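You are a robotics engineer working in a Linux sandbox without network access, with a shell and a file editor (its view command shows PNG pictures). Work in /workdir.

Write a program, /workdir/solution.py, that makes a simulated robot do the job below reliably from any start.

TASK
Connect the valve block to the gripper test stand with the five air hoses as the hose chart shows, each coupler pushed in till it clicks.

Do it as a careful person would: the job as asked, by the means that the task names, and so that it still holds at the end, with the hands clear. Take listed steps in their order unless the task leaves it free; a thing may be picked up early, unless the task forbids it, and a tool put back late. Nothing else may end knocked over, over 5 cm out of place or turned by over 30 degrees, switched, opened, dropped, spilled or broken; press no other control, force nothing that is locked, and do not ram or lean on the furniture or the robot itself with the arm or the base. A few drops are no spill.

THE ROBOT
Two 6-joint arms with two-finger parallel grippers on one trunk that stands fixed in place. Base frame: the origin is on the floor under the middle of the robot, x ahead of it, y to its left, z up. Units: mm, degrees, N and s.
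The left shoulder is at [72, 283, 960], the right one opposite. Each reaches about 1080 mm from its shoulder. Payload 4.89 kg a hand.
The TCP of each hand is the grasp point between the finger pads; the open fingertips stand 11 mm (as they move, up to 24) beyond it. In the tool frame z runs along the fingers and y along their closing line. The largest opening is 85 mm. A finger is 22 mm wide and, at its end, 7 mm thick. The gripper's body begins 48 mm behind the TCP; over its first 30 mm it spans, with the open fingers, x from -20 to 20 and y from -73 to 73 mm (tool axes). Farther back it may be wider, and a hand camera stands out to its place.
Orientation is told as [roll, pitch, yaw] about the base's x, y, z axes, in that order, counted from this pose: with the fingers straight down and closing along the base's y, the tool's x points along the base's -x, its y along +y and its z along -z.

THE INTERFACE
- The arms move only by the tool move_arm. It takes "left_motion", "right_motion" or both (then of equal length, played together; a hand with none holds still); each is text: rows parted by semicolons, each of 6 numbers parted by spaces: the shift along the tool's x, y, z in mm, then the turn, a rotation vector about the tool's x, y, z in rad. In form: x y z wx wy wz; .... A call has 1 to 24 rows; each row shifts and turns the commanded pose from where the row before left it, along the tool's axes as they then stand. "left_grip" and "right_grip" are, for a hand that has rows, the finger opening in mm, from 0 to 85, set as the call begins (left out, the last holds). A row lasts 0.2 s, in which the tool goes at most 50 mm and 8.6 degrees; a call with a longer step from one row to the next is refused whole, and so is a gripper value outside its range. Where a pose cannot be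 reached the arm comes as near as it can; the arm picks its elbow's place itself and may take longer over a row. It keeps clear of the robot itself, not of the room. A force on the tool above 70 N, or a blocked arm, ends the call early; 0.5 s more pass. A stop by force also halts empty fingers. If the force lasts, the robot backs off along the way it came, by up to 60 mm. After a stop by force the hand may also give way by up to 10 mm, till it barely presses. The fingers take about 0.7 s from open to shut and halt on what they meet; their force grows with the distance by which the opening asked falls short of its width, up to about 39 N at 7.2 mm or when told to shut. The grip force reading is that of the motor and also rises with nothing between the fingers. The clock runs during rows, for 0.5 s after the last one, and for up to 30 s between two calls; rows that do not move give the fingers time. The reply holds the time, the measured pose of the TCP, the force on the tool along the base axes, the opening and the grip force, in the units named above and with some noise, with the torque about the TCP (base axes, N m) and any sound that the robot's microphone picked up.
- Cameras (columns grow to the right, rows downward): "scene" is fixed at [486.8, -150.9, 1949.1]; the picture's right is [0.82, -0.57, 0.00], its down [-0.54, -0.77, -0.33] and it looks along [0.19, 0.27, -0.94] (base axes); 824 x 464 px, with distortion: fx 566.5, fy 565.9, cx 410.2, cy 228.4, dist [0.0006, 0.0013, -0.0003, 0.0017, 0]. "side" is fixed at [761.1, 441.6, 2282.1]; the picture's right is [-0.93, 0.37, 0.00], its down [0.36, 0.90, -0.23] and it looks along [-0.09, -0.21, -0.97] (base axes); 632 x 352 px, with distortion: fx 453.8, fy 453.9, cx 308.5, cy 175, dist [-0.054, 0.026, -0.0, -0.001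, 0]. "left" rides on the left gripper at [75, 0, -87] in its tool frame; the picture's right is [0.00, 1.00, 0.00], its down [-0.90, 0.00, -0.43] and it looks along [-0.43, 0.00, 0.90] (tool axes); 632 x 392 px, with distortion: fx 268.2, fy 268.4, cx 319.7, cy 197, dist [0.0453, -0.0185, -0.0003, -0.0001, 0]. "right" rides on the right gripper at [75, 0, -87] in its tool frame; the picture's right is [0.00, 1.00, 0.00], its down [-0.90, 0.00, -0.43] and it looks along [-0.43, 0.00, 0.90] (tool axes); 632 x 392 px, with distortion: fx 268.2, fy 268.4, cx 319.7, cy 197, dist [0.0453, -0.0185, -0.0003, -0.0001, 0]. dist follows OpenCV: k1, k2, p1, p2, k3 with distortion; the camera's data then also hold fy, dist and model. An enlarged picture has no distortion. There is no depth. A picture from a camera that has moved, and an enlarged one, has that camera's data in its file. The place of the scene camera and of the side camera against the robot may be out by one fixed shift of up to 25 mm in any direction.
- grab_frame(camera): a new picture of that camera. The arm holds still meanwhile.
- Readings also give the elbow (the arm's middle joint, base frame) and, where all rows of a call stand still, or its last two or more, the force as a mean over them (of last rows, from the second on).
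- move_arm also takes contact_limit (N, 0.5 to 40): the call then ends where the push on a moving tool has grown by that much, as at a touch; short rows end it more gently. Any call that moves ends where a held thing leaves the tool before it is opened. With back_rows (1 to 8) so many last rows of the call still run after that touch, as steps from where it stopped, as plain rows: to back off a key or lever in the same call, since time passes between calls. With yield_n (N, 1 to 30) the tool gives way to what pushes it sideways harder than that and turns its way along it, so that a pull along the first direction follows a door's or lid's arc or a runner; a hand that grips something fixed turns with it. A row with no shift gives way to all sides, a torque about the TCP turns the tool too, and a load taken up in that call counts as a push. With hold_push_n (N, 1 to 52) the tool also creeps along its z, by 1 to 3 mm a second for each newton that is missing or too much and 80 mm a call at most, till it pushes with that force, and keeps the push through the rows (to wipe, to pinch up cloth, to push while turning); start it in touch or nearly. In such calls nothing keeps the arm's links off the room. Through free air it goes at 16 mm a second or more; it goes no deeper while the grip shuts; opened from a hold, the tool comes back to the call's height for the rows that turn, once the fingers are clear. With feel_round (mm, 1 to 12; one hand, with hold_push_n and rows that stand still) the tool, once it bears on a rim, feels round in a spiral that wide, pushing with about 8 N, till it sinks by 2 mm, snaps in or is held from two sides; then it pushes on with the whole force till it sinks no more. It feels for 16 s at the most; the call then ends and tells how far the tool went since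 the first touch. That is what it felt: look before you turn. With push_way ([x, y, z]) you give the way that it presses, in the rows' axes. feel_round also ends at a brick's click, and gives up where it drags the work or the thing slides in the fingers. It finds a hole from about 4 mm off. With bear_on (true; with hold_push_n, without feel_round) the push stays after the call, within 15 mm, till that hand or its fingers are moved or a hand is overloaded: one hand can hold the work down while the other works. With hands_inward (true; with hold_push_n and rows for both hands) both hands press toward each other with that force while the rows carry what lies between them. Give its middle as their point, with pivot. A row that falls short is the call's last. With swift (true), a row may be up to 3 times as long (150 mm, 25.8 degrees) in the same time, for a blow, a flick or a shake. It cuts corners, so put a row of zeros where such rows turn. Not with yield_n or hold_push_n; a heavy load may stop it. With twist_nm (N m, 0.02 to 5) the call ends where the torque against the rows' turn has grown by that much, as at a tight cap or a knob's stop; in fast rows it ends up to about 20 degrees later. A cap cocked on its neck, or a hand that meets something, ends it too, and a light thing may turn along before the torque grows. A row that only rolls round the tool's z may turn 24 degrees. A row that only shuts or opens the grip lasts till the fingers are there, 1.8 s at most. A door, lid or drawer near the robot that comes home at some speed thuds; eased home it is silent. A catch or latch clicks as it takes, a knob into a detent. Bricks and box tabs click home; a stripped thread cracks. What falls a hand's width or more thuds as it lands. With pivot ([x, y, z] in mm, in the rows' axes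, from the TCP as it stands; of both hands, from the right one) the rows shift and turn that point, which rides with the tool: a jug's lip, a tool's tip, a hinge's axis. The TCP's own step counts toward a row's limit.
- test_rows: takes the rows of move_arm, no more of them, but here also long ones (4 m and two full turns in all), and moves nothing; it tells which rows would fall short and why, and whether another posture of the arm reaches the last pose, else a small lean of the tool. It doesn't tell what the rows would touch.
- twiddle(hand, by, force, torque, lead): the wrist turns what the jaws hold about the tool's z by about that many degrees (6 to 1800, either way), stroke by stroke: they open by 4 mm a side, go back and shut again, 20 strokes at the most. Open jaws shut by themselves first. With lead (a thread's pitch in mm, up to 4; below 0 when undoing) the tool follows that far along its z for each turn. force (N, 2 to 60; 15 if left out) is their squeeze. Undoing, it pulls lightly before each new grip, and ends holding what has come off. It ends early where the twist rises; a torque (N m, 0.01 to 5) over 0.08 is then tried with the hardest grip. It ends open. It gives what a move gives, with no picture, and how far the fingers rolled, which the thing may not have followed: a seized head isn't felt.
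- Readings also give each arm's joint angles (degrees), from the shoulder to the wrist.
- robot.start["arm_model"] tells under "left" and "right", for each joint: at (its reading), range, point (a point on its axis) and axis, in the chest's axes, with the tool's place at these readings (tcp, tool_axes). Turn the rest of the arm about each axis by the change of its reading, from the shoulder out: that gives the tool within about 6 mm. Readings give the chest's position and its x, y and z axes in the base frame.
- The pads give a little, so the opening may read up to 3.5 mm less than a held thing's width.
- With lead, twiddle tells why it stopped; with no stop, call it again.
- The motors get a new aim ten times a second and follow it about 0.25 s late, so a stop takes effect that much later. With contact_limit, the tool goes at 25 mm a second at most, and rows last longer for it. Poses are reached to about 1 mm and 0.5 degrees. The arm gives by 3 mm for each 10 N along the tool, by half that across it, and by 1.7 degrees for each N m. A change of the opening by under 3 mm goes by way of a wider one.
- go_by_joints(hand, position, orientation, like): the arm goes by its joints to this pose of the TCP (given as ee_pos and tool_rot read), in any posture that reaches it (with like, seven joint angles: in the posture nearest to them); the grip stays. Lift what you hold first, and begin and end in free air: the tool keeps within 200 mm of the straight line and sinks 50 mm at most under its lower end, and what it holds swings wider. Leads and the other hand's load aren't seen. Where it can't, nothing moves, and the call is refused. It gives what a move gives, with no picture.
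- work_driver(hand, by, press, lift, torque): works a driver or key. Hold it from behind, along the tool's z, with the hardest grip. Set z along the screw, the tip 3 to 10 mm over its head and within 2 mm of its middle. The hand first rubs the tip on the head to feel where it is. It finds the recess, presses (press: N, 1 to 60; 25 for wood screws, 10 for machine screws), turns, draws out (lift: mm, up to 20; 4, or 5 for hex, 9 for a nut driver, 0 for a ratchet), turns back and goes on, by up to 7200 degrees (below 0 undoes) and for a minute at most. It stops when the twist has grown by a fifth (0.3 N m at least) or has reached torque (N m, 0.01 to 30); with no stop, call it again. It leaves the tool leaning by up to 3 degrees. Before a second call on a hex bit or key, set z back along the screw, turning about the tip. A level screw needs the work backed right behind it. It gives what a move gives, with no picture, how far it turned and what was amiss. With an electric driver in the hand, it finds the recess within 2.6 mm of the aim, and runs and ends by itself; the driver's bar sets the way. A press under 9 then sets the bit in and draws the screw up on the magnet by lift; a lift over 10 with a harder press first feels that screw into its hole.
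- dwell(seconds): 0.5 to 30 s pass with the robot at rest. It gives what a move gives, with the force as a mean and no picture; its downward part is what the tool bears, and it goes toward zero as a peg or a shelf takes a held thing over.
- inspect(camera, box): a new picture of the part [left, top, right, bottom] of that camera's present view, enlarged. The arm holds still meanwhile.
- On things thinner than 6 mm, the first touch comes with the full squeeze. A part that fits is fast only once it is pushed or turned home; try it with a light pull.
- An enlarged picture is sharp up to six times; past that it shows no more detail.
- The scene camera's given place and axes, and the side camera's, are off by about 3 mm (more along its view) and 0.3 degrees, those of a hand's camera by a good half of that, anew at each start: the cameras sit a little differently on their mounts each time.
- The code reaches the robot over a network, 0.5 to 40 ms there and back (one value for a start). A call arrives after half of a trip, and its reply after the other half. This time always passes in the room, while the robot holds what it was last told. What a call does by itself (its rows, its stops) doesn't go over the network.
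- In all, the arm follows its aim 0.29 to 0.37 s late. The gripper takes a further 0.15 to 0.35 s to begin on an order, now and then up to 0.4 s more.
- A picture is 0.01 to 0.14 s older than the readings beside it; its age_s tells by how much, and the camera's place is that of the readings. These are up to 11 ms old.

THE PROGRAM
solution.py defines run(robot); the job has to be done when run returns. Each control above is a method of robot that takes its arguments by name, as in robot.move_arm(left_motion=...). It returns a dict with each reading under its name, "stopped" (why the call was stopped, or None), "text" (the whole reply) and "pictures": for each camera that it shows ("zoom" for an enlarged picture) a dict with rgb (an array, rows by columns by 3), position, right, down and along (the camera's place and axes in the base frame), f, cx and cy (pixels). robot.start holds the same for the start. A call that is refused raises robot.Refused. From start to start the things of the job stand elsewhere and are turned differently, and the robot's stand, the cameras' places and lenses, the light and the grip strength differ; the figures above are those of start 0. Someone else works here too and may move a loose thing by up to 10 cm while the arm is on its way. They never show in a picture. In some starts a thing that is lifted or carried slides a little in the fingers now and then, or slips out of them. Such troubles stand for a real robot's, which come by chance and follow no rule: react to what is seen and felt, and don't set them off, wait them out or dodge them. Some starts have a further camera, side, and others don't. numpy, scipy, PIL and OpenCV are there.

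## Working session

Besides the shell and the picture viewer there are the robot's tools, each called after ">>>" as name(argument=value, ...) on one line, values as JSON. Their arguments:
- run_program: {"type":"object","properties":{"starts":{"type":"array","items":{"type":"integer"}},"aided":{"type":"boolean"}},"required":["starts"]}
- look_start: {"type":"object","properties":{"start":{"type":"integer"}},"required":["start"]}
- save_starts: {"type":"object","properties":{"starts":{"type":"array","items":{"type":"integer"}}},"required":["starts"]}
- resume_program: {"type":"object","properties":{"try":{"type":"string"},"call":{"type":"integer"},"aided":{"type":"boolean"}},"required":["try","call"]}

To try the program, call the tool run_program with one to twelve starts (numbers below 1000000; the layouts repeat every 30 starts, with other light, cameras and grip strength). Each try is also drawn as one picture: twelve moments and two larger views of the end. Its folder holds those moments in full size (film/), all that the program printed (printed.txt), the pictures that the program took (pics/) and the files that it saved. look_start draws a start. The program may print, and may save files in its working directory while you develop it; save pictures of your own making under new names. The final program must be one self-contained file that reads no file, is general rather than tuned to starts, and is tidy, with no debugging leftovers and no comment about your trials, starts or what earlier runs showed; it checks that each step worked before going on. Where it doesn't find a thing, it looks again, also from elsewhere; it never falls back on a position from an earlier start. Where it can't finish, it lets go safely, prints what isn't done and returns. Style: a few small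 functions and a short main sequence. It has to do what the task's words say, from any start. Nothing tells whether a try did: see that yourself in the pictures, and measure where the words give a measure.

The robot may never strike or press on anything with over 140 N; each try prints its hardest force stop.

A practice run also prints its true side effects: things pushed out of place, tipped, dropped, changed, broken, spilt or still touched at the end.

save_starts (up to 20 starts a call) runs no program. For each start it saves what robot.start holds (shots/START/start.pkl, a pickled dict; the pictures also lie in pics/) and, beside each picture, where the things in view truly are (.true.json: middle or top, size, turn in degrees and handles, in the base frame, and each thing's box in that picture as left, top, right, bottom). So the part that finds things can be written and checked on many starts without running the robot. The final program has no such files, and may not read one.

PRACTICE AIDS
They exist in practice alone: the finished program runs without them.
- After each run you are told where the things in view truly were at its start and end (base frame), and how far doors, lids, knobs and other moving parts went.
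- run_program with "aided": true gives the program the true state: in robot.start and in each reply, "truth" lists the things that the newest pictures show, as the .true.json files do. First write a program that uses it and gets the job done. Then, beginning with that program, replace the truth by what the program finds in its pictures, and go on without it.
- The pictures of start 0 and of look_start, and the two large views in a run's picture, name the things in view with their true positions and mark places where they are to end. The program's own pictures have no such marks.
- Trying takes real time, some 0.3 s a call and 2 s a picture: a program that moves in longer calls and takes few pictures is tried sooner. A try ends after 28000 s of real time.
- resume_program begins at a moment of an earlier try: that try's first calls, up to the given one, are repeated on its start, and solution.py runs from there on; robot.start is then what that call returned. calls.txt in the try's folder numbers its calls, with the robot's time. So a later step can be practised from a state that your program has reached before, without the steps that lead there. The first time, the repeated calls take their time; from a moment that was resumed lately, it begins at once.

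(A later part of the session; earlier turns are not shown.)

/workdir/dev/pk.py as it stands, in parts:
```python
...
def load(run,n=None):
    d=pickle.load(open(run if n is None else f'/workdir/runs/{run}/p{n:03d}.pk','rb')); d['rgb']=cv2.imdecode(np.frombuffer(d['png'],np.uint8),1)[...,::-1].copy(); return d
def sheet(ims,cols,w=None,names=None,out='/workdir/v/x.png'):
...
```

```bash
cd /workdir && cat src/50_plan.py
```

```text
# ---------------------------------------------------------------- planning

VALVE, STAND = 0, 1
OPENING, HOSE_OPENING, GRIP_BEHIND = 24.0, 18.0, 2.0
HOVER, CARRY, SIGHTING, EASY_SPAN = 120.0, 64.0, 55.0, 370.0
PLUG_TILTS = [(6, 0), (14, 0), (6, 5), (6, -5), (14, 5), (14, -5)]
HOSE_TILTS = [(0, 0), (10, 0), (-10, 0), (20, 0), (-20, 0), (30, 0), (-30, 0)]
SHIFT_TILTS = HOSE_TILTS + [(pitch, roll) for pitch in (0, 14, -14) for roll in (9, -9)]


@dataclass
class End:
    """A loose end of a hose, with the places along the hose from the coupler on."""
    colour: str
    block: int
    middle: np.ndarray
    yaw: float
    hose: np.ndarray
    in_sight: bool = True

    @property
    def key(self):
        return self.colour, self.block

    def box(self):
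        return Box(self.middle, self.yaw, (RELIEF_END, -6, -AXIS_HEIGHT), (COLLAR_FRONT, 6, AXIS_HEIGHT))


@dataclass
class Grasp:
    """A grip on an end at place, which lies so far behind the coupler's middle and heads along yaw."""
    arm: Arm
    end: End
    place: np.ndarray
    yaw: float
    behind: float
    pitch: float
    roll: float
    flip: float = 0.0

    @property
    def on_hose(self):
        return self.behind > BODY_HALF

    def pose(self, place=None, yaw=None):
        """The hand's pose with its fingertips just over the table, here or elsewhere."""
        place, yaw = (self.place, self.yaw) if place is None else (place, yaw)
        opening, play, axis = (HOSE_OPENING, 0.0, HOSE_RADIUS) if self.on_hose else (OPENING, 0.7, AXIS_HEIGHT)
        axes = tool(0, self.pitch, self.roll)
        lowest = np.abs(axes[2]) @ (PAD_HALF, opening / 2 + 7, FINGERTIP)
        depth = (lowest + play - axis) / -axes[2, 2]
        return pose_at(place + (axis - AXIS_HEIGHT) * UP, (0, 0, depth), yaw + self.flip, self.pitch, self.roll)

    def has_room(self, table):
        return table.has_finger_room(self.place, self.yaw, *((7, 18) if self.on_hose else (12, 20)))


@dataclass
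class Move:
    """A grasp, and the place and heading to set it down at; with none, it goes into its port."""
    grasp: Grasp
    spot: tuple = None


def wound(yaw, block):
    """A coupler's heading, counted so that turning it back to zero puts no loop into its hose."""
    return wrap(yaw - 60) + 60 if block == VALVE else wrap(yaw + 60) - 60


class Planner:
    """Knows what is plugged in, and chooses the next move."""

    def __init__(self, arms, blocks, bench, ports):
        self.arms, self.blocks, self.bench, self.ports = arms, blocks, bench, ports
        self.plugged, self.misses, self.ends = set(), collections.Counter(), []

    def port(self, key):
        return self.blocks[key[1]].port(self.ports[key])

    def fixtures(self):
        """The blocks and the couplers in them."""
        couplers = [Box(self.port(key), self.blocks[key[1]].yaw, (RELIEF_END - COLLAR_FRONT, -8, -8), (0, 8, 8))
                    for key in self.plugged]
        return [box for block in self.blocks for box in block.boxes()] + couplers

    def obstacles(self, arm, but=None):
        idle = [Box(other.home[:3], 0, (-150, -100, -30), (60, 100, 400)) for other in self.arms if other is not arm]
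        loose = [end.box() for end in self.ends if end is not but and end.in_sight]
        return self.bench.boxes + self.fixtures() + idle + loose

    def partner(self, end):
        """Where the hose ends at its other coupler, if that is known."""
        key = (end.colour, 1 - end.block)
        if key in self.plugged:
            return self.port(key) + (RELIEF_END - COLLAR_FRONT) * heading(self.blocks[key[1]].yaw)
        return next((other.hose[0] for other in self.ends if other.key == key), None)

    def grasps(self, end, table, tilts, flips=(0,), on_hose=False):
        """The grips on the coupler, or else on its hose, that the fingers and an arm have room for."""
        if on_hose:
            hose = end.hose
            sites = [(hose[i], end.yaw + wrap(bearing(hose[i - 2] - hose[i + 2]) - end.yaw), 5.0 * i - RELIEF_END)
                     for i in range(4, min(len(hose) - 3, 50), 2)]
        else:
            sites = [(end.middle - GRIP_BEHIND * heading(end.yaw), end.yaw, GRIP_BEHIND)] if end.in_sight else []
        for site, tilt, flip, arm in itertools.product(sites, tilts, flips, self.arms):
            grasp = Grasp(arm, end, *site, *tilt, flip)
            if self.bench.margin(grasp.place) > 15 and grasp.has_room(table) and self.can_reach(grasp):
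                yield grasp

    def can_reach(self, grasp):
        pose = grasp.pose()
        poses = np.array([shifted(pose, height * UP) for height in (0, 30, 60, 90, HOVER)])
        return grasp.arm.clearance(poses, self.obstacles(grasp.arm, grasp.end)).min() > 2

    def lift(self, grasp):
        """The poses that take a gripped end up and away from the blocks."""
        pose = grasp.pose()
        slide = -min(grasp.behind, 50.0) * heading(grasp.yaw) + 12 * UP
        poses = [shifted(pose, 12 * UP), shifted(pose, slide)] if grasp.on_hose else [pose]
        poses.append(np.r_[poses[-1][:2], pose[2] + CARRY, pose[3:]])
        clear = min(block.middle[0] for block in self.blocks) - SIGHTING - PIN_TIP - grasp.behind
        return poses + [np.r_[min(poses[-1][0], clear), poses[-1][1:]]]

    def approach(self, arm, key, tip, pitch):
        """The poses from which the port is sighted and entered with the pin's tip at that place in the hand."""
        block = arm.blocks[key[1]]
        port, inward = block.port(self.ports[key]), heading(block.yaw)
        places = (port - SIGHTING * inward + (CARRY + AXIS_HEIGHT - PORT_HEIGHT) * UP, port - 5 * inward)
        for roll in (0, 7, -7, 14, -14):
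            poses = [pose_at(place, tip, block.yaw, pitch, roll) for place in places]
            if arm.can_follow([*poses, shifted(poses[-1], 12 * inward)], self.obstacles(arm), 0):
                return poses
        return None

    def plug_move(self, end, table):
        """A move that takes the end straight into its port, or None."""
        for grasp in self.grasps(end, table, PLUG_TILTS):
            if end.block in grasp.arm.blocks:
                poses = self.approach(grasp.arm, end.key, usual_tip(grasp), grasp.pitch)
                if poses and grasp.arm.can_follow([*self.lift(grasp), poses[0]], self.obstacles(grasp.arm, end)):
                    return Move(grasp)
        return None

    def spots(self, end, table):
        """Free places and headings to set the end down at, the best first."""
        places, room = table.places[::15, ::15].reshape(-1, 3), table.room(end.colour)[::15, ::15].ravel()
        other, toward = self.partner(end), 1 if end.block == VALVE else -1
        other = end.hose[-1] if other is None else other
        span = np.linalg.norm(places - other, axis=1)
        other_port = self.port((end.colour, 1 - end.block))
        cost = (0.4 * np.linalg.norm(places - self.port(end.key), axis=1) + 6 * np.maximum(55 - room, 0)
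                + 2 * np.maximum(span - EASY_SPAN + 30, 0) + 2 * np.maximum(toward * (other_port - places)[:, 1] + 60, 0))
        free = (room > 24) & (self.bench.margin(places) > 55) & (places[:, 0] < other_port[0] - 90)
        free &= (span < EASY_SPAN) | ((end.colour, 1 - end.block) not in self.plugged)
        free &= np.linalg.norm(places - end.middle, axis=1) > 40
        for index in np.flatnonzero(free)[np.argsort(cost[free])]:
            away = wound(bearing(places[index] - other), end.block)
            yield places[index], np.clip(away, -90, 90) * min(span[index] / EASY_SPAN, 1)

    def shift_move(self, end, table):
        """A move that lays the end where it can be taken up for its port, or None."""
        def handy(place, yaw):
            grasps = [Grasp(arm, end, place, yaw, GRIP_BEHIND, *PLUG_TILTS[0]) for arm in self.arms
                      if end.block in arm.blocks]
            return any(self.can_reach(grasp) and self.approach(grasp.arm, end.key, usual_tip(grasp), grasp.pitch)
                       for grasp in grasps)

        spots = list(itertools.islice((spot for spot in self.spots(end, table) if handy(*spot)), 25))
        grasps = itertools.chain(self.grasps(end, table, SHIFT_TILTS, (0, 180, -180)),
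                                 self.grasps(end, table, HOSE_TILTS, (0, 180, -180), on_hose=True))
        grasps = list(itertools.islice(grasps, 30))
        skip = 5 * (self.misses[end.key] // 2) % max(len(grasps), 1)
        for grasp, (place, yaw) in itertools.product(grasps[skip:] + grasps[:skip], spots):
            move = Move(grasp, (place - min(grasp.behind, 100) * heading(yaw), yaw))
            if (self.bench.margin(move.spot[0]) > 25
                    and grasp.arm.can_follow(self.delivery(move), self.obstacles(grasp.arm, end))):
                return move
        return None

    def delivery(self, move):
        """The poses that carry a gripped end to its spot."""
        down = shifted(move.grasp.pose(*move.spot), 3 * UP)
        return [*self.lift(move.grasp), shifted(down, CARRY * UP), down]

    def crosses(self, end):
        """Whether the end would pass its loose partner on the wrong side on the way to its port."""
        other, toward = self.partner(end), 1 if end.block == VALVE else -1
        loose = (end.colour, 1 - end.block) not in self.plugged
        return loose and other is not None and toward * (other - self.port(end.key))[1] > 20

    def effort(self, end):
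        """Short ways come first, and hoses that are half done."""
        half_done = (end.colour, 1 - end.block) in self.plugged
        return np.linalg.norm(end.middle - self.port(end.key)) - 100 * half_done + 150 * self.misses[end.key]

    def choose(self, table):
        ends = sorted((end for end in self.ends if not self.crosses(end)), key=self.effort)
        direct = (self.plug_move(end, table) for end in ends if self.misses[end.key] % 3 != 2)
        return next(filter(None, itertools.chain(direct, (self.shift_move(end, table) for end in ends))), None)


def usual_tip(grasp):
    """Where the pin's tip is in tool axes, if the grasp goes as planned."""
    pose = grasp.pose()
    return (grasp.place + (PIN_TIP + grasp.behind) * heading(grasp.yaw) - pose[:3]) @ tool(*pose[3:])
```

```bash
cd /workdir && cat src/60_work.py src/80_main.py dev/log.py dev/pk.py dev/t_map.py
```

```text
# ---------------------------------------------------------------- looking round

def locate_blocks(arm):
    """Looks ahead, from several places if need be, till both blocks are found."""
    for x, y, z, pitch in [(600, 130, 1120, 45), (520, 130, 1150, 45), (620, 20, 1120, 50), (620, 240, 1120, 50)]:
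        arm.go(np.array([x, y, z, 0, pitch, 0.0]), grip=85, rest=2)
        view = arm.look()
        blocks = find_blocks(view)
        if blocks:
            return [fit_block(block, sight_rings(view, block)) for block in blocks]
    raise Trouble("the valve block and the stand were not found")


def measure_block(arm, block, aside=0.0):
    """The block as this hand's camera sees it in the attitude of plugging, which cancels its mounting error."""
    sightings = []
    for back, up in ((45, 110), (110, 80)):
        place = block.middle - back * heading(block.yaw) + aside * block.left + up * UP
        arm.go(pose_at(place, yaw=block.yaw, pitch=PLUG_TILTS[0][0]), grip=85, rest=2)
        sightings += sight_rings(arm.look((140, 120, 500, 343)), block)
    if len(sightings) < 4:
        raise Trouble(f"the {arm.name} hand does not see the ports")
    return fit_block(block, sightings)


def lookout(blocks, shift=(0, 0, 0)):
    """The pose from which a hand camera overlooks the table."""
    return pose_at((blocks[VALVE].middle + blocks[STAND].middle) / 2 + (-165, -15, 300) + shift, pitch=-5)


def travel(plan, arm, goal, **options):
    way = arm.route(arm.aim, goal, plan.obstacles(arm))
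    if way is None:
        raise Trouble(f"the {arm.name} hand has no free way")
    arm.go(*way, **options)


def map_table(plan, views, low, high):
    for view, box in itertools.product(views, plan.fixtures()):
        view.hide(box.corners())
    return Map(views, plan.bench, low, high)


def survey(plan, shift=(0, 0, 0)):
    """Maps the whole table from the left hand and notes the loose ends."""
    left, right = plan.arms
    if np.abs(right.aim - right.home).max() > 1:
        travel(plan, right, right.home)
    travel(plan, left, lookout(plan.blocks, shift), grip=4, rest=2)
    views = [left.look((0, 0, 330, 290)), left.look((302, 0, 632, 290))]
    bench = plan.bench
    table = map_table(plan, views, (bench.front, bench.right), (bench.back, bench.left))
    plan.ends = [end for colour in COLOURS for end in loose_ends(plan, table, colour, views[0])]
    return table


def loose_ends(plan, table, colour, view):
    """The hose's ends that are not plugged in.  One that is out of sight is found by following the hose."""
    blocks = [block for block in (VALVE, STAND) if (colour, block) not in plan.plugged]
    found = [(place, yaw, table.trace(colour, place + RELIEF_END * heading(yaw), yaw + 180), True)
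             for place, yaw in (table.couplers(colour)[:len(blocks)] if blocks else [])]
    if len(found) < len(blocks) and (found or len(blocks) == 1):
        if found:
            hose = found[0][2]
        else:
            ray = plan.partner(End(colour, blocks[0], None, 0, None)) - view.position
            start = view.position + ray * (table.origin[2] - view.position[2]) / ray[2]
            hose = table.trace(colour, start, plan.blocks[0].yaw + 180)
        if len(hose) > 12:
            found.append((hose[-1], bearing(hose[-1] - hose[-5]), hose[::-1], False))
    found.sort(key=lambda end: -end[0][1])
    if len(found) < len(blocks):
        return []
    return [End(colour, block, place, wound(yaw, block), hose, in_sight)
            for block, (place, yaw, hose, in_sight) in zip(blocks, found)]


def feel_table(plan, table):
    """Touches a bare spot lightly to learn the table's exact height."""
    arm, room = plan.arms[0], table.room()[::10, ::10].ravel()
    for place in table.places[::10, ::10].reshape(-1, 3)[np.argsort(-room)]:
        pose = pose_at(place - AXIS_HEIGHT * UP, (0, 0, FINGERTIP))
        if arm.can_follow([shifted(pose, HOVER * UP), pose], plan.obstacles(arm), 20):
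            travel(plan, arm, shifted(pose, HOVER * UP), grip=14)
            arm.go(shifted(pose, 9 * UP), pace=30)
            if arm.move(shifted(pose, -6 * UP), pace=1, contact_limit=3)["stopped"]:
                plan.bench.height = arm.pose[2] - FINGERTIP
            arm.go(shifted(pose, HOVER * UP))
            return


# ---------------------------------------------------------------- handling

def look_closer(plan, grasp):
    """The grasp as corrected by a picture from right above it."""
    table = map_table(plan, [grasp.arm.look()], grasp.place - 90, grasp.place + 90)
    if grasp.on_hose:
        fit, place, yaw = table.fit_hose(grasp.end.colour, grasp.place, grasp.yaw)
        found = [(place, yaw)] if fit > 0.3 else []
    else:
        found = [(middle - grasp.behind * heading(yaw), yaw) for middle, yaw in table.couplers(grasp.end.colour)]
    for place, yaw in found:
        closer = replace(grasp, place=place, yaw=grasp.yaw + wrap(yaw - grasp.yaw))
        log('   closer', place, round(yaw), 'was', grasp.place, round(grasp.yaw), 'room', closer.has_room(table), 'reach', plan.can_reach(closer))  #DBG
        if (np.linalg.norm(place - grasp.place) < 20 and abs(closer.yaw - grasp.yaw) < 30
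                and closer.has_room(table) and plan.can_reach(closer)):
            return closer
    raise Trouble("it does not lie as expected")


def pick_up(plan, grasp):
    """Grips the end; gives the grasp as it was made."""
    arm = grasp.arm
    travel(plan, arm, shifted(grasp.pose(), HOVER * UP), grip=HOSE_OPENING if grasp.on_hose else OPENING, rest=2)
    grasp = look_closer(plan, grasp)
    pose = grasp.pose()
    arm.go(shifted(pose, HOVER * UP), shifted(pose, 30 * UP), pace=30)
    arm.settle(shifted(pose, 16 * UP), 1.0)
    arm.move(pose, pace=2.5, contact_limit=6)
    if arm.pose[2] > pose[2] + 2:
        raise Trouble("the fingers met something")
    arm.grip(0)
    if not (arm.width < 5.5 if grasp.on_hose else 10.5 < arm.width < 15.5):
        raise Trouble(f"the fingers shut to {arm.width} mm")
    return grasp


def let_go(plan, arm):
    """Opens the fingers a little and rises clear of everything."""
    arm.grip(max(arm.width + 9, HOSE_OPENING) if arm.width < HOSE_OPENING - 2 else arm.width)
    clear = plan.bench.height + FINGERTIP + HOVER
    if arm.pose[2] < clear:
        away = -8 * AHEAD if arm.pose[2] > plan.bench.height + FINGERTIP + 30 else 0 * AHEAD
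        arm.go(shifted(arm.aim, away + 25 * UP), np.r_[(arm.aim[:3] + away)[:2], clear, arm.aim[3:]], pace=25)


def push_home(arm, tip, port, inward):
    """Pushes the pin into the port; tells whether it clicked."""
    def depth():
        return (arm.place_of(tip) - port) @ inward

    for limit in (16, 26):
        reply = arm.move(shifted(arm.aim, (13 - depth()) * inward), pace=1.2, contact_limit=limit, rest=2)
        log('   push depth', round(depth(), 1), 'miss', arm.place_of(tip) - port)  #DBG
        if "snap" in reply["text"]:
            return True
        if depth() < 3:
            break
    return False


def plug_in(plan, grasp):
    arm, key = grasp.arm, grasp.end.key
    block = arm.blocks[key[1]]
    port, inward = block.port(plan.ports[key]), heading(block.yaw)
    tip, pitch = (grasp.place + (PIN_TIP + grasp.behind) * heading(grasp.yaw) - arm.pose[:3]) @ tool(*arm.pose[3:]), grasp.pitch
    tip[1] = 0
    arm.look((255, 195, 385, 300))  #DBG
    poses = plan.approach(arm, key, tip, pitch)
    arm.go(*plan.lift(grasp), poses[0], pace=22, rest=2)
    for attempt in range(3):
        view = arm.look((255, 195, 385, 300))
        log('   usual tip', tip, pitch)  #DBG
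        arm.settle(poses[1])
        if push_home(arm, tip, port, inward):
            return
        arm.go(shifted(arm.aim, -15 * inward), poses[0], pace=10, rest=2)
        poses[1][2] += (1.5, -3, 0)[attempt]
    raise Trouble("the coupler did not click")


def carry_out(plan, move):
    arm = move.grasp.arm
    for other in plan.arms:
        if other is not arm and np.abs(other.aim - other.home).max() > 1:
            travel(plan, other, other.home)
    try:
        grasp = pick_up(plan, move.grasp)
        if move.spot is None:
            plug_in(plan, grasp)
            plan.plugged.add(grasp.end.key)
        else:
            *way, down = plan.delivery(replace(move, grasp=grasp))
            arm.go(*way, shifted(down, 12 * UP), pace=22)
            arm.move(down, pace=3, contact_limit=6)
    finally:
        let_go(plan, arm)


def connect(plan):
    """Looks and makes one move at a time, till all ten couplers are in."""
    for turn in range(40):
        table = survey(plan)
        log('ENDS', [(e.colour, e.block, e.middle[:2].round().tolist(), round(e.yaw), len(e.hose), e.in_sight) for e in plan.ends])  #DBG
        if len(plan.plugged) == len(plan.ports):
            return
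        move = plan.choose(table)
        if move is None:
            log('NO MOVE')  #DBG
            return
        g = move.grasp; log('MOVE', turn, g.end.key, g.arm.name, g.place, round(g.yaw), 'behind', g.behind, g.pitch, g.roll, g.flip, 'spot', move.spot and (move.spot[0], round(move.spot[1])))  #DBG
        try:
            carry_out(plan, move)
        except Trouble as trouble:
            log('TROUBLE', trouble)  #DBG
            plan.misses[move.grasp.end.key] += 1


def run(robot):
    robot = Spy(robot)  #DBG
    left, right = arms = Arm(robot, "left"), Arm(robot, "right")
    right.go(right.home)
    valve, stand = locate_blocks(left)
    blocks = measure_block(left, valve), measure_block(left, stand, aside=PORT_PITCH)
    left.blocks = dict(enumerate(blocks))
    ports = {}
    for i, (colour, j) in enumerate(zip(("red", "blue", "yellow", "green", "black"), (1, 0, 3, 4, 2))):
        ports[colour, VALVE], ports[colour, STAND] = i, j
    left.go(lookout(blocks), grip=4, rest=2)
    plan = Planner(arms, blocks, find_bench(left.look(), *blocks), ports)
    feel_table(plan, survey(plan))
    travel(plan, left, left.home)
    right.blocks[STAND] = measure_block(right, blocks[STAND])
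    log('SETUP', left.blocks, right.blocks, plan.bench.height, plan.bench.front, plan.bench.left, plan.bench.right)  #DBG
    connect(plan)
    log('DONE', len(plan.plugged), dict(plan.misses))  #DBG
# ---- development logging (not part of the final program)
import pickle, os
np.set_printoptions(precision=1, suppress=True, linewidth=200)
LOG = open('log.txt', 'a')
def log(*a):
    print(*a, file=LOG, flush=True)
class Spy:
    def __init__(s, robot): s.r, s.start, s.Refused, s.n, s.k, s.last = robot, robot.start, robot.Refused, 0, 0, robot.start
    def __getattr__(s, name):
        def call(**kw):
            r = getattr(s.r, name)(**kw); s.k += 1
            if 'left_ee_pos' in r: s.last = r
            if 'truth' in r: s.truth = r['truth']
            if name in ('grab_frame', 'inspect'):
                s.n += 1; p = list(r['pictures'].values())[0]; side = kw['camera']
                d = {k: v for k, v in p.items() if k != 'rgb'}
                d.update(side=side, ee=s.last[side + '_ee_pos'], rot=s.last[side + '_tool_rot'], width=s.last[side + '_gripper_width'], truth=r.get('truth'), box=kw.get('box'),
                         png=cv2.imencode('.png', p['rgb'][..., ::-1])[1].tobytes())
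                pickle.dump(d, open(f'p{s.n:03d}.pk', 'wb')); log(f'  [{s.k}] picture {s.n} {side} {kw.get("box")}')
            elif name == 'move_arm':
                side = 'left' if 'left_motion' in kw else 'right'
                extra = [l[:110] for l in r['text'].split('\n') if not l.startswith(('left_', 'right_', 'chest', 't:', 'left joints', 'right joints'))]
                log(f'  [{s.k}] t={r["t"]:.0f} {side[0]} rows={kw[side + "_motion"].count(";") + 1}', {k: v for k, v in kw.items() if 'motion' not in k} or '', r[side + '_ee_pos'], r[side + '_tool_rot'],
                    'f', r.get(side + '_mean force', r[side + '_ft_force']), 'w', r[side + '_gripper_width'], r[side + '_gripper_force'], *extra)
            return r
        return call
import pickle,cv2,numpy as np,sys,glob
def load(run,n=None):
    d=pickle.load(open(run if n is None else f'/workdir/runs/{run}/p{n:03d}.pk','rb')); d['rgb']=cv2.imdecode(np.frombuffer(d['png'],np.uint8),1)[...,::-1].copy(); return d
def sheet(ims,cols,w=None,names=None,out='/workdir/v/x.png'):
    o=[]
    w=w or ims[0].shape[1]; h=max(int(i.shape[0]*w/i.shape[1]) for i in ims)
    for k,im in enumerate(ims):
        im=np.clip(im,0,255).astype(np.uint8); im=cv2.resize(im,(w,int(im.shape[0]*w/im.shape[1])),interpolation=cv2.INTER_AREA)
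        t=np.zeros((h,w,3),np.uint8); t[:im.shape[0]]=im[...,::-1]
        if names: cv2.putText(t,str(names[k]),(4,14),0,.5,(255,0,255))
        o.append(t)
    while len(o)%cols: o.append(o[0]*0)
    cv2.imwrite(out,np.vstack([np.hstack(o[i:i+cols]) for i in range(0,len(o),cols)]))
if __name__=='__main__':
    # pk.py cols width run:n,n,n ...
    ims,names=[],[]
    for a in sys.argv[3:]:
        run,ns=a.split(':')
        for n in ns.split(','): ims.append(load(run,int(n))['rgb']); names.append(run[-8:]+':'+n)
    sheet(ims,int(sys.argv[1]),int(sys.argv[2]),names)
import sys,pickle,glob,time; sys.path.insert(0,'dev')
from sol import *
import pk,truth
np.set_printoptions(precision=1,suppress=True,linewidth=200)
class Fake:
    def __init__(s,d): s.d=d; s.start=pickle.load(open('shots/0/start.pkl','rb'))
    def grab_frame(s,camera): return {'pictures':{camera:s.d}}
def view(run,n):
    d=pk.load(run,n); a=Arm(Fake(d),d['side']); a.read({a.name+'_ee_pos':d['ee'],a.name+'_tool_rot':d['rot'],a.name+'_gripper_width':d['width'],a.name+'_ft_force':[0,0,0]}); return a.look()
def draw(m,extra=True):
    im=np.clip(m.shades*210,0,255); im[~m.seen]=(150,150,170); im=np.ascontiguousarray(im.astype(np.uint8))
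    lab=np.full(im.shape,255.)
    for c in COLOURS: lab+=m.layers[c][...,None]*(np.array(SHADES[c])**2*255-255)
    px=lambda p:tuple(int(v) for v in (p-m.origin)[1::-1].round())
    for c in COLOURS:
        for p,y in m.couplers(c):
            cv2.circle(im,px(p),3,(255,255,255),-1); cv2.line(im,px(p),px(p+40*heading(y)),(255,0,255),1)
            for q in m.trace(c,p-22*heading(y),y+180)[::2]: cv2.circle(im,px(q),1,(0,255,255),-1)
    return [im[::-1,::-1],lab[::-1,::-1]]
if __name__=='__main__':
    ims=[]
    for s in (13,15,16,17,19,20):
        run=f'012_start{s}'; f=view(run,1); bl=[fit_block(b,sight_rings(f,b)) for b in find_blocks(f)]
        bench=find_bench(view(run,7),*bl); face=bl[0].middle
        print(s,'front',round(bench.front-face[0]),'left',round(bench.left-face[1]),'right',round(bench.right),'lamp front',round(bench.boxes[0].origin[0]+bench.boxes[0].low[0]))
        t=time.time(); vs=[view(run,n) for n in (8,9,7)]
        for v in vs:
            for b in bench.boxes[4:]: v.hide(b.corners())
        m=Map(vs,bench,(bench.front,bench.right),(bench.back,bench.left)); T=truth.couplers(s); t1=time.time()-t
        for c in COLOURS:
            o=[]
            for p,y in m.couplers(c):
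                _,q,yy=min(T,key=lambda t:np.linalg.norm(t[1]-p)); o.append(f'{(p-q)[:2]} {wrap(y-yy):.0f} L{m.fit_coupler(c,p,[y],1)[0]:.2f} n{len(m.trace(c,p-22*heading(y),y+180))}')
            print('   ',c,*o)
        print('   time',round(t1,1),round(time.time()-t,1)); ims+=draw(m)
    pk.sheet(ims[:8],2,880)
```

```bash
cd /workdir && ls runs/013_start17 | head -30; ls runs/013_start17/film; grep -v "^  \[" runs/013_start17/log.txt | cut -c1-260 | head -150
```

```text
calls.txt
film
film.png
log.txt
p001.pk
p002.pk
p003.pk
p004.pk
p005.pk
p006.pk
p007.pk
p008.pk
p009.pk
p010.pk
p011.pk
p012.pk
p013.pk
p014.pk
p015.pk
p016.pk
p017.pk
p018.pk
p019.pk
p020.pk
p021.pk
p022.pk
p023.pk
p024.pk
p025.pk
p026.pk
00_0s.png
01_26s.png
02_57s.png
03_81s.png
04_105s.png
05_138s.png
06_195s.png
07_244s.png
08_310s.png
09_401s.png
10_523s.png
11_644s.png
SETUP {0: Block(middle=array([746.9, 210.5, 907.9]), yaw=np.float64(-0.42386850806691156)), 1: Block(middle=array([746.8, -59.5, 907.5]), yaw=np.float64(-0.3958647579110319))} {1: Block(middle=array([745.2, -60.2, 912. ]), yaw=np.float64(-0.016712562886971444)
ENDS [('red', 0, [609.0, 239.0], 30, 88, True), ('red', 1, [643.0, 176.0], 29, 88, True), ('yellow', 0, [621.0, -144.0], 23, 88, True), ('yellow', 1, [647.0, -209.0], 24, 88, True), ('green', 0, [655.0, 397.0], 39, 88, True), ('green', 1, [698.0, 341.0], 39, 8
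MOVE 0 ('black', 0) left [681.8 100.5 866.3] 31 behind 2.0 6 0 0 spot None
   closer [719.8  40.4 866.3] 31 was [681.8 100.5 866.3] 31 room True reach False
   closer [681.7  99.9 866.3] 31 was [681.8 100.5 866.3] 31 room True reach True
   usual tip [-27.8   0.   23.5] 6
   push depth 2.7 miss [ 2.7 -0.6  1.8]
   usual tip [-27.8   0.   23.5] 6
   push depth 8.7 miss [ 8.7 -0.6  2. ]
ENDS [('red', 0, [609.0, 239.0], 30, 88, True), ('red', 1, [643.0, 176.0], 29, 88, True), ('yellow', 0, [621.0, -144.0], 24, 88, True), ('yellow', 1, [648.0, -209.0], 23, 88, True), ('green', 0, [656.0, 397.0], 39, 88, True), ('green', 1, [699.0, 341.0], 38, 8
MOVE 1 ('red', 1) left [641.2 175.  866.3] 29 behind 2.0 6 0 0 spot None
   closer [606.9 237.2 866.3] 29 was [641.2 175.  866.3] 29 room False reach True
   closer [640.4 175.1 866.3] 29 was [641.2 175.  866.3] 29 room True reach True
TROUBLE the fingers shut to 10.4 mm
ENDS [('red', 0, [609.0, 238.0], 30, 88, True), ('red', 1, [643.0, 176.0], 29, 88, True), ('yellow', 0, [620.0, -144.0], 24, 88, True), ('yellow', 1, [647.0, -209.0], 24, 88, True), ('green', 0, [655.0, 396.0], 39, 88, True), ('green', 1, [699.0, 340.0], 38, 8
MOVE 2 ('red', 1) left [640.9 175.  866.3] 29 behind 2.0 6 0 0 spot None
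   closer [606.2 238.  866.3] 31 was [640.9 175.  866.3] 29 room False reach True
   closer [640.3 175.6 866.3] 29 was [640.9 175.  866.3] 29 room True reach True
   usual tip [-28.1   0.   22.3] 6
   push depth 8.2 miss [ 8.2 -0.8  1.7]
ENDS [('red', 0, [610.0, 236.0], 57, 88, True), ('yellow', 0, [621.0, -144.0], 24, 88, True), ('yellow', 1, [647.0, -209.0], 24, 88, True), ('green', 0, [655.0, 396.0], 39, 88, True), ('green', 1, [698.0, 340.0], 39, 88, True), ('blue', 0, [663.0, -26.0], -10,
MOVE 3 ('yellow', 0) left [ 618.9 -144.6  866.3] 24 behind 2.0 6 0 0 spot None
   closer [ 621.1 -146.9  866.3] 24 was [ 618.9 -144.6  866.3] 24 room True reach True
   usual tip [-27.2   0.   23.2] 6
   push depth 9.1 miss [ 9.1 -0.7  2. ]
ENDS [('red', 0, [610.0, 236.0], 57, 88, True), ('yellow', 1, [630.0, -118.0], -63, 88, True), ('green', 0, [655.0, 396.0], 38, 88, True), ('green', 1, [698.0, 341.0], 39, 88, True), ('blue', 0, [664.0, -26.0], -8, 88, True), ('blue', 1, [662.0, -100.0], -7, 8
MOVE 4 ('green', 1) left [696.5 339.6 866.3] 39 behind 2.0 6 0 0 spot None
   closer [653.5 397.6 866.3] 37 was [696.5 339.6 866.3] 39 room True reach True
   closer [696.1 341.8 866.3] 37 was [696.5 339.6 866.3] 39 room True reach True
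   usual tip [-27.7   0.   23.5] 6
   push depth 0.6 miss [ 0.6 -0.2 -1.3]
   usual tip [-27.7   0.   23.5] 6
   push depth 0.7 miss [ 0.7 -0.5  1.5]
   usual tip [-27.7   0.   23.5] 6
   push depth 0.9 miss [ 0.9  1.6 -2. ]
TROUBLE the coupler did not click
ENDS [('red', 0, [616.0, 222.0], 63, 12, True), ('yellow', 1, [630.0, -118.0], -65, 88, True), ('green', 0, [611.0, 250.0], 76, 88, True), ('green', 1, [666.0, -129.0], -55, 88, True), ('blue', 0, [664.0, -26.0], -7, 88, True), ('blue', 1, [663.0, -100.0], -9,
MOVE 5 ('yellow', 1) left [594.4 -46.7 866.3] -61 behind 80.0 0 0 0 spot (array([588.9, 110.5, 866.3]), -41)
   closer [595.3 -46.2 866.3] -61 was [594.4 -46.7 866.3] -61 room False reach True
TROUBLE it does not lie as expected
ENDS [('red', 0, [615.0, 222.0], 63, 11, True), ('yellow', 1, [630.0, -118.0], -66, 88, True), ('green', 0, [610.0, 250.0], 76, 88, True), ('green', 1, [666.0, -129.0], -55, 88, True), ('blue', 0, [664.0, -26.0], -8, 88, True), ('blue', 1, [662.0, -99.0], -7, 
MOVE 6 ('black', 1) left [557.7  67.4 866.3] -141 behind 220.0 0 0 0 spot (array([558.5, 100.3, 866.3]), -25)
   closer [559.   65.8 866.3] -141 was [557.7  67.4 866.3] -141 room False reach True
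TROUBLE it does not lie as expected
ENDS [('red', 0, [616.0, 222.0], 63, 12, True), ('yellow', 1, [630.0, -118.0], -66, 88, True), ('green', 0, [610.0, 250.0], 76, 88, True), ('green', 1, [666.0, -129.0], -55, 88, True), ('blue', 0, [664.0, -27.0], -9, 88, True), ('blue', 1, [663.0, -99.0], -7, 
MOVE 7 ('black', 1) left [557.8  67.1 866.3] -141 behind 220.0 0 0 0 spot (array([558.5, 100.3, 866.3]), -25)
   closer [559.   65.6 866.3] -141 was [557.8  67.1 866.3] -141 room True reach True
ENDS [('red', 0, [616.0, 223.0], 61, 13, True), ('yellow', 1, [630.0, -119.0], -66, 88, True), ('green', 0, [611.0, 250.0], 75, 88, True), ('green', 1, [667.0, -131.0], -54, 88, True), ('blue', 0, [664.0, -26.0], -10, 88, True), ('blue', 1, [663.0, -99.0], -8,
MOVE 8 ('blue', 0) left [662.2 -25.2 866.3] -10 behind 2.0 6 0 0 spot None
   closer [662.4 -99.  866.3] -7 was [662.2 -25.2 866.3] -10 room False reach False
   closer [664.2 -26.8 866.3] -12 was [662.2 -25.2 866.3] -10 room False reach True
TROUBLE it does not lie as expected
ENDS [('red', 0, [616.0, 223.0], 62, 12, True), ('yellow', 1, [630.0, -119.0], -66, 88, True), ('green', 0, [611.0, 250.0], 76, 88, True), ('green', 1, [667.0, -130.0], -53, 88, True), ('blue', 0, [664.0, -26.0], -11, 88, True), ('blue', 1, [663.0, -99.0], -7,
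MOVE 9 ('blue', 0) left [662.2 -25.2 866.3] -11 behind 2.0 6 0 0 spot None
   closer [663.2 -99.4 866.3] -8 was [662.2 -25.2 866.3] -11 room False reach False
   closer [664.2 -26.7 866.3] -13 was [662.2 -25.2 866.3] -11 room False reach True
TROUBLE it does not lie as expected
ENDS [('red', 0, [616.0, 222.0], 61, 13, True), ('yellow', 1, [630.0, -119.0], -66, 88, True), ('green', 0, [611.0, 250.0], 75, 88, True), ('green', 1, [667.0, -130.0], -54, 88, True), ('blue', 0, [664.0, -26.0], -10, 88, True), ('blue', 1, [663.0, -100.0], -8
MOVE 10 ('green', 0) left [505.4  40.6 866.3] 98 behind 240.0 0 0 0 spot (array([487.9,  93.1, 866.3]), 84)
   closer [504.4  40.5 866.3] 95 was [505.4  40.6 866.3] 98 room False reach True
TROUBLE it does not lie as expected
ENDS [('red', 0, [616.0, 222.0], 62, 13, True), ('yellow', 1, [630.0, -119.0], -66, 88, True), ('green', 0, [611.0, 250.0], 75, 88, True), ('green', 1, [667.0, -131.0], -54, 88, True), ('blue', 0, [664.0, -25.0], -10, 88, True), ('blue', 1, [663.0, -100.0], -8
MOVE 11 ('yellow', 1) left [595.6 -47.5 866.3] -61 behind 80.0 0 0 0 spot (array([595.4,  87.1, 866.3]), -48)
   closer [596.5 -47.  866.3] -61 was [595.6 -47.5 866.3] -61 room False reach True
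TROUBLE it does not lie as expected
ENDS [('red', 0, [616.0, 223.0], 62, 14, True), ('yellow', 1, [630.0, -119.0], -66, 88, True), ('green', 0, [611.0, 250.0], 75, 88, True), ('green', 1, [666.0, -130.0], -54, 88, True), ('blue', 0, [664.0, -26.0], -10, 88, True), ('blue', 1, [662.0, -99.0], -8,
MOVE 12 ('green', 1) left [510.9  23.1 866.3] -63 behind 220.0 0 0 0 spot (array([573.8, -52.5, 866.3]), -90)
   closer [510.9  23.1 866.3] -63 was [510.9  23.1 866.3] -63 room False reach True
TROUBLE it does not lie as expected
ENDS [('red', 0, [615.0, 223.0], 61, 12, True), ('yellow', 1, [630.0, -119.0], -65, 88, True), ('green', 0, [611.0, 250.0], 75, 88, True), ('green', 1, [667.0, -130.0], -54, 88, True), ('blue', 0, [664.0, -26.0], -10, 88, True), ('blue', 1, [663.0, -100.0], -9
MOVE 13 ('black', 1) left [538.4 150.  866.3] 31 behind 110.0 0 0 0 spot (array([560.6,  89.5, 866.3]), -28)
   closer [538.4 150.  866.3] 31 was [538.4 150.  866.3] 31 room False reach True
TROUBLE it does not lie as expected
ENDS [('red', 0, [616.0, 223.0], 62, 13, True), ('yellow', 1, [630.0, -119.0], -66, 88, True), ('green', 0, [611.0, 250.0], 75, 88, True), ('green', 1, [667.0, -130.0], -52, 88, True), ('blue', 0, [664.0, -25.0], -10, 88, True), ('blue', 1, [663.0, -99.0], -7,
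MOVE 14 ('green', 0) left [505.2  40.7 866.3] 98 behind 240.0 0 0 0 spot (array([487.9,  93.1, 866.3]), 84)
   closer [505.2  40.7 866.3] 95 was [505.2  40.7 866.3] 98 room False reach True
TROUBLE it does not lie as expected
ENDS [('red', 0, [615.0, 223.0], 62, 13, True), ('yellow', 1, [630.0, -119.0], -66, 88, True), ('green', 0, [611.0, 250.0], 75, 88, True), ('green', 1, [666.0, -130.0], -53, 88, True), ('blue', 0, [664.0, -26.0], -10, 88, True), ('blue', 1, [663.0, -100.0], -8
MOVE 15 ('yellow', 1) right [595.3 -47.5 866.3] -61 behind 80.0 10 0 0 spot (array([595.4,  87.1, 866.3]), -48)
   closer [595.3 -47.5 866.3] -61 was [595.3 -47.5 866.3] -61 room False reach True
TROUBLE it does not lie as expected
ENDS [('red', 0, [616.0, 223.0], 61, 13, True), ('yellow', 1, [630.0, -119.0], -66, 88, True), ('green', 0, [611.0, 250.0], 75, 88, True), ('green', 1, [666.0, -130.0], -54, 88, True), ('blue', 0, [664.0, -26.0], -9, 88, True), ('blue', 1, [662.0, -99.0], -7, 
MOVE 16 ('green', 1) right [594.7 -47.5 866.3] -37 behind 110.0 10 0 180 spot (array([573.8, -52.5, 866.3]), -90)
   closer [594.7 -47.5 866.3] -40 was [594.7 -47.5 866.3] -37 room True reach True
ENDS [('red', 0, [618.0, 226.0], 53, 88, True), ('yellow', 1, [557.0, -128.0], -100, 88, True), ('green', 0, [613.0, 251.0], 66, 88, True), ('green', 1, [602.0, -150.0], -79, 88, True), ('blue', 0, [534.0, -2.0], -7, 65, False), ('blue', 1, [651.0, -52.0], 8, 
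MOVE 17 ('yellow', 1) left [ 557.2 -125.5  866.3] -100 behind 2.0 6 0 0 spot None
   closer [ 559.5 -128.6  866.3] -100 was [ 557.2 -125.5  866.3] -100 room True reach True
   usual tip [-27.3   0.   22.1] 6
   push depth 5.6 miss [ 5.6 -0.8  2.2]
   push depth 8.7 miss [ 8.7 -0.9  2.2]
   usual tip [-27.3   0.   22.1] 6
   push depth 10.4 miss [10.4 -0.7  1.4]
ENDS [('red', 0, [618.0, 225.0], 57, 88, True), ('green', 0, [613.0, 252.0], 66, 70, True), ('green', 1, [644.0, -138.0], -86, 88, True), ('blue', 0, [529.0, -2.0], -7, 64, False), ('blue', 1, [652.0, -52.0], 8, 64, True), ('black', 1, [664.0, 160.0], 37, 47, 
MOVE 18 ('red', 0) left [531.9 102.4 866.3] 54 behind 150.0 0 0 0 spot (array([642.3, 227.7, 866.3]), 86)
   closer [531.9 102.4 866.3] 54 was [531.9 102.4 866.3] 54 room False reach True
TROUBLE it does not lie as expected
ENDS [('red', 0, [618.0, 225.0], 56, 88, True), ('green', 0, [613.0, 251.0], 66, 70, True), ('green', 1, [644.0, -138.0], -87, 88, True), ('blue', 0, [529.0, -2.0], -7, 64, False), ('blue', 1, [652.0, -52.0], 8, 64, True), ('black', 1, [664.0, 160.0], 36, 59, 
MOVE 19 ('red', 0) left [531.7 102.6 866.3] 53 behind 150.0 0 0 0 spot (array([642.3, 227.7, 866.3]), 86)
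   closer [531.7 102.6 866.3] 53 was [531.7 102.6 866.3] 53 room True reach True
ENDS [('red', 0, [600.0, 177.0], 52, 88, True), ('green', 0, [692.0, 322.0], 65, 88, True), ('green', 1, [628.0, -81.0], -81, 88, True), ('blue', 0, [638.0, -22.0], -8, 87, False), ('blue', 1, [658.0, -60.0], 9, 87, True), ('black', 1, [671.0, 163.0], 29, 50, 
MOVE 20 ('red', 0) left [575.9 145.6 866.3] 53 behind 40.0 0 0 0 spot (array([612.5, 258. , 866.3]), 81)
   closer [575.9 145.6 866.3] 53 was [575.9 145.6 866.3] 53 room True reach True
ENDS [('red', 0, [621.0, 296.0], 81, 88, True), ('green', 0, [681.0, 291.0], 55, 88, True), ('green', 1, [629.0, -80.0], -74, 88, True), ('blue', 0, [644.0, -26.0], -14, 88, False), ('blue', 1, [657.0, -61.0], 7, 88, True), ('black', 1, [671.0, 164.0], 30, 59,
MOVE 21 ('red', 0) left [620.5 294.5 866.3] 81 behind 2.0 6 0 0 spot None
   closer [619.9 294.6 866.3] 81 was [620.5 294.5 866.3] 81 room True reach True
   usual tip [-28.4   0.   22.1] 6
   push depth 8.3 miss [ 8.2 -0.9  1.5]
ENDS [('green', 0, [667.0, 274.0], 54, 88, False), ('green', 1, [629.0, -79.0], -76, 88, True), ('blue', 0, [664.0, -27.0], -11, 88, True), ('blue', 1, [659.0, -60.0], 7, 88, True), ('black', 1, [671.0, 165.0], 24, 41, True)]
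MOVE 22 ('green', 0) left [655.8 257.6 866.3] 53 behind 40.0 -10 0 0 spot (array([579.5, 213.6, 866.3]), 77)
   closer [655.  258.2 866.3] 53 was [655.8 257.6 866.3] 53 room False reach True
TROUBLE it does not lie as expected
ENDS [('green', 0, [667.0, 274.0], 55, 88, False), ('green', 1, [630.0, -79.0], -76, 88, True), ('blue', 0, [664.0, -27.0], -10, 88, True), ('blue', 1, [659.0, -59.0], 9, 88, True), ('black', 1, [671.0, 165.0], 24, 46, True)]
MOVE 23 ('green', 1) right [595.2  13.6 866.3] -54 behind 100.0 10 0 0 spot (array([466.3, 160.5, 866.3]), -62)
   closer [594.4  13.  866.3] -54 was [595.2  13.6 866.3] -54 room True reach True
```

```bash
cd /workdir && grep "picture" runs/013_start17/log.txt | awk '{print $3,$4,$5,$6,$7,$8}' | tr '\n' ';' | cut -c1-4000
```

```text
1 left None   ;2 left [140, 120, 500, 343];3 left [140, 120, 500, 343];4 left [140, 120, 500, 343];5 left [140, 120, 500, 343];6 left None   ;7 left [0, 0, 330, 290];8 left [302, 0, 632, 290];9 right [140, 120, 500, 343];10 right [140, 120, 500, 343];11 left [0, 0, 330, 290];12 left [302, 0, 632, 290];13 left None   ;14 left [255, 195, 385, 300];15 left [255, 195, 385, 300];16 left [255, 195, 385, 300];17 left [0, 0, 330, 290];18 left [302, 0, 632, 290];19 left None   ;20 left [0, 0, 330, 290];21 left [302, 0, 632, 290];22 left None   ;23 left [255, 195, 385, 300];24 left [255, 195, 385, 300];25 left [0, 0, 330, 290];26 left [302, 0, 632, 290];27 left None   ;28 left [255, 195, 385, 300];29 left [255, 195, 385, 300];30 left [0, 0, 330, 290];31 left [302, 0, 632, 290];32 left None   ;33 left [255, 195, 385, 300];34 left [255, 195, 385, 300];35 left [255, 195, 385, 300];36 left [255, 195, 385, 300];37 left [0, 0, 330, 290];38 left [302, 0, 632, 290];39 left None   ;40 left [0, 0, 330, 290];41 left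 [302, 0, 632, 290];42 left None   ;43 left [0, 0, 330, 290];44 left [302, 0, 632, 290];45 left None   ;46 left [0, 0, 330, 290];47 left [302, 0, 632, 290];48 left None   ;49 left [0, 0, 330, 290];50 left [302, 0, 632, 290];51 left None   ;52 left [0, 0, 330, 290];53 left [302, 0, 632, 290];54 left None   ;55 left [0, 0, 330, 290];56 left [302, 0, 632, 290];57 left None   ;58 left [0, 0, 330, 290];59 left [302, 0, 632, 290];60 left None   ;61 left [0, 0, 330, 290];62 left [302, 0, 632, 290];63 left None   ;64 left [0, 0, 330, 290];65 left [302, 0, 632, 290];66 left None   ;67 left [0, 0, 330, 290];68 left [302, 0, 632, 290];69 right None   ;70 left [0, 0, 330, 290];71 left [302, 0, 632, 290];72 right None   ;73 left [0, 0, 330, 290];74 left [302, 0, 632, 290];75 left None   ;76 left [255, 195, 385, 300];77 left [255, 195, 385, 300];78 left [255, 195, 385, 300];79 left [0, 0, 330, 290];80 left [302, 0, 632, 290];81 left None   ;82 left [0, 0, 330, 290];83 left [302, 0, 632, 290];84 left None   ;85 left [0, 0, 330, 290];86 left [302, 0, 632, 290];87 left None   ;88 left [0, 0, 330, 290];89 left [302, 0, 632, 290];90 left None   ;91 left [255, 195, 385, 300];92 left [255, 195, 385, 300];93 left [0, 0, 330, 290];94 left [302, 0, 632, 290];95 left None   ;96 left [0, 0, 330, 290];97 left [302, 0, 632, 290];98 right None   ;
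```

```bash
cd /workdir && cat > dev/ov.py <<'EOF'
# overview sheet: ov.py run n1 n2 ...  (n = first tile number)
import sys; sys.path.insert(0,'dev')
import pk,numpy as np,cv2
run=sys.argv[1]; ims=[];names=[]
for n in map(int,sys.argv[2:]):
    a,b=pk.load(run,n)['rgb'],pk.load(run,n+1)['rgb']
    s=a.shape[1]/330
    ims.append(np.hstack([a[:, :int(316*s)], b[:, int(14*s):]])); names.append(n)
pk.sheet(ims,2,960,names)
EOF
python dev/ov.py 013_start17 11 17 25 30 37 46 73 79; python -c "
import sys; sys.path.insert(0,'dev')
import pk
d=pk.load('013_start17',17); print(d['rgb'].shape, d['truth'])"
```

```text
(389, 632, 3) [{'name': 'green air hose', 'centre': [576.0, 294.0, 863.0], 'corners': [[683.0, 331.0, 866.0], [639.0, 388.0, 866.0], [496.0, 266.0, 862.0], [529.0, 224.0, 862.0]], 'top_z': 866.0}, {'name': 'green coupler', 'centre': [655.0, 401.0, 866.0], 'size': [14.0, 12.0, 46.0], 'yaw': -52.0, 'tilt': 90, 'foot_top_z': [860.0, 872.0]}, {'name': 'green coupler', 'centre': [699.0, 343.0, 866.0], 'size': [14.0, 12.0, 46.0], 'yaw': -52.0, 'tilt': 90, 'foot_top_z': [860.0, 872.0]}, {'name': 'red air hose', 'centre': [515.0, 147.0, 863.0], 'corners': [[626.0, 167.0, 866.0], [591.0, 230.0, 866.0], [432.0, 136.0, 862.0], [459.0, 86.0, 862.0]], 'top_z': 866.0}, {'name': 'red coupler', 'centre': [610.0, 240.0, 866.0], 'size': [14.0, 12.0, 46.0], 'yaw': -61.0, 'tilt': 90, 'foot_top_z': [860.0, 872.0]}, {'name': 'red coupler', 'centre': [644.0, 177.0, 866.0], 'size': [14.0, 12.0, 46.0], 'yaw': -61.0, 'tilt': 90, 'foot_top_z': [860.0, 872.0]}, {'name': 'black air hose', 'centre': [615.0, 44.0, 873.0], 'corners': [[712.0, 30.0, 866.0], [711.0, 130.0, 909.0], [538.0, 40.0, 863.0], [572.0, -23.0, 862.0]], 'top_z': 909.0}, {'name': 'black coupler', 'centre': [732.0, 130.0, 910.0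], 'size': [14.0, 12.0, 46.0], 'yaw': -91.0, 'tilt': 91, 'foot_top_z': [903.0, 916.0]}, {'name': 'black coupler', 'centre': [728.0, 42.0, 866.0], 'size': [14.0, 12.0, 46.0], 'yaw': -54.0, 'tilt': 90, 'foot_top_z': [860.0, 872.0]}, {'name': 'blue air hose', 'centre': [539.0, -52.0, 864.0], 'corners': [[646.0, -25.0, 866.0], [471.0, -10.0, 863.0], [465.0, -79.0, 862.0], [644.0, -100.0, 866.0]], 'top_z': 866.0}, {'name': 'blue coupler', 'centre': [666.0, -28.0, 866.0], 'size': [14.0, 12.0, 46.0], 'yaw': -100.0, 'tilt': 90, 'foot_top_z': [860.0, 872.0]}, {'name': 'blue coupler', 'centre': [665.0, -103.0, 866.0], 'size': [14.0, 12.0, 46.0], 'yaw': -96.0, 'tilt': 90, 'foot_top_z': [860.0, 872.0]}, {'name': 'yellow air hose', 'centre': [520.0, -229.0, 863.0], 'corners': [[634.0, -220.0, 866.0], [605.0, -154.0, 866.0], [436.0, -231.0, 862.0], [462.0, -286.0, 862.0]], 'top_z': 866.0}, {'name': 'yellow coupler', 'centre': [624.0, -146.0, 866.0], 'size': [14.0, 12.0, 46.0], 'yaw': -67.0, 'tilt': 90, 'foot_top_z': [860.0, 872.0]}, {'name': 'yellow coupler', 'centre': [653.0, -212.0, 866.0], 'size': [14.0, 12.0, 46.0], 'yaw': -67.0, 'tilt': 90, 'foot_top_z': [860.0, 872.0]}, {'name': 'hose chart', 'centre': [883.0, 54.0, 1019.0], 'size': [330.0, 125.0, 319.0], 'yaw': -91.0, 'tilt': 0, 'foot_top_z': [860.0, 1179.0]}]
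```

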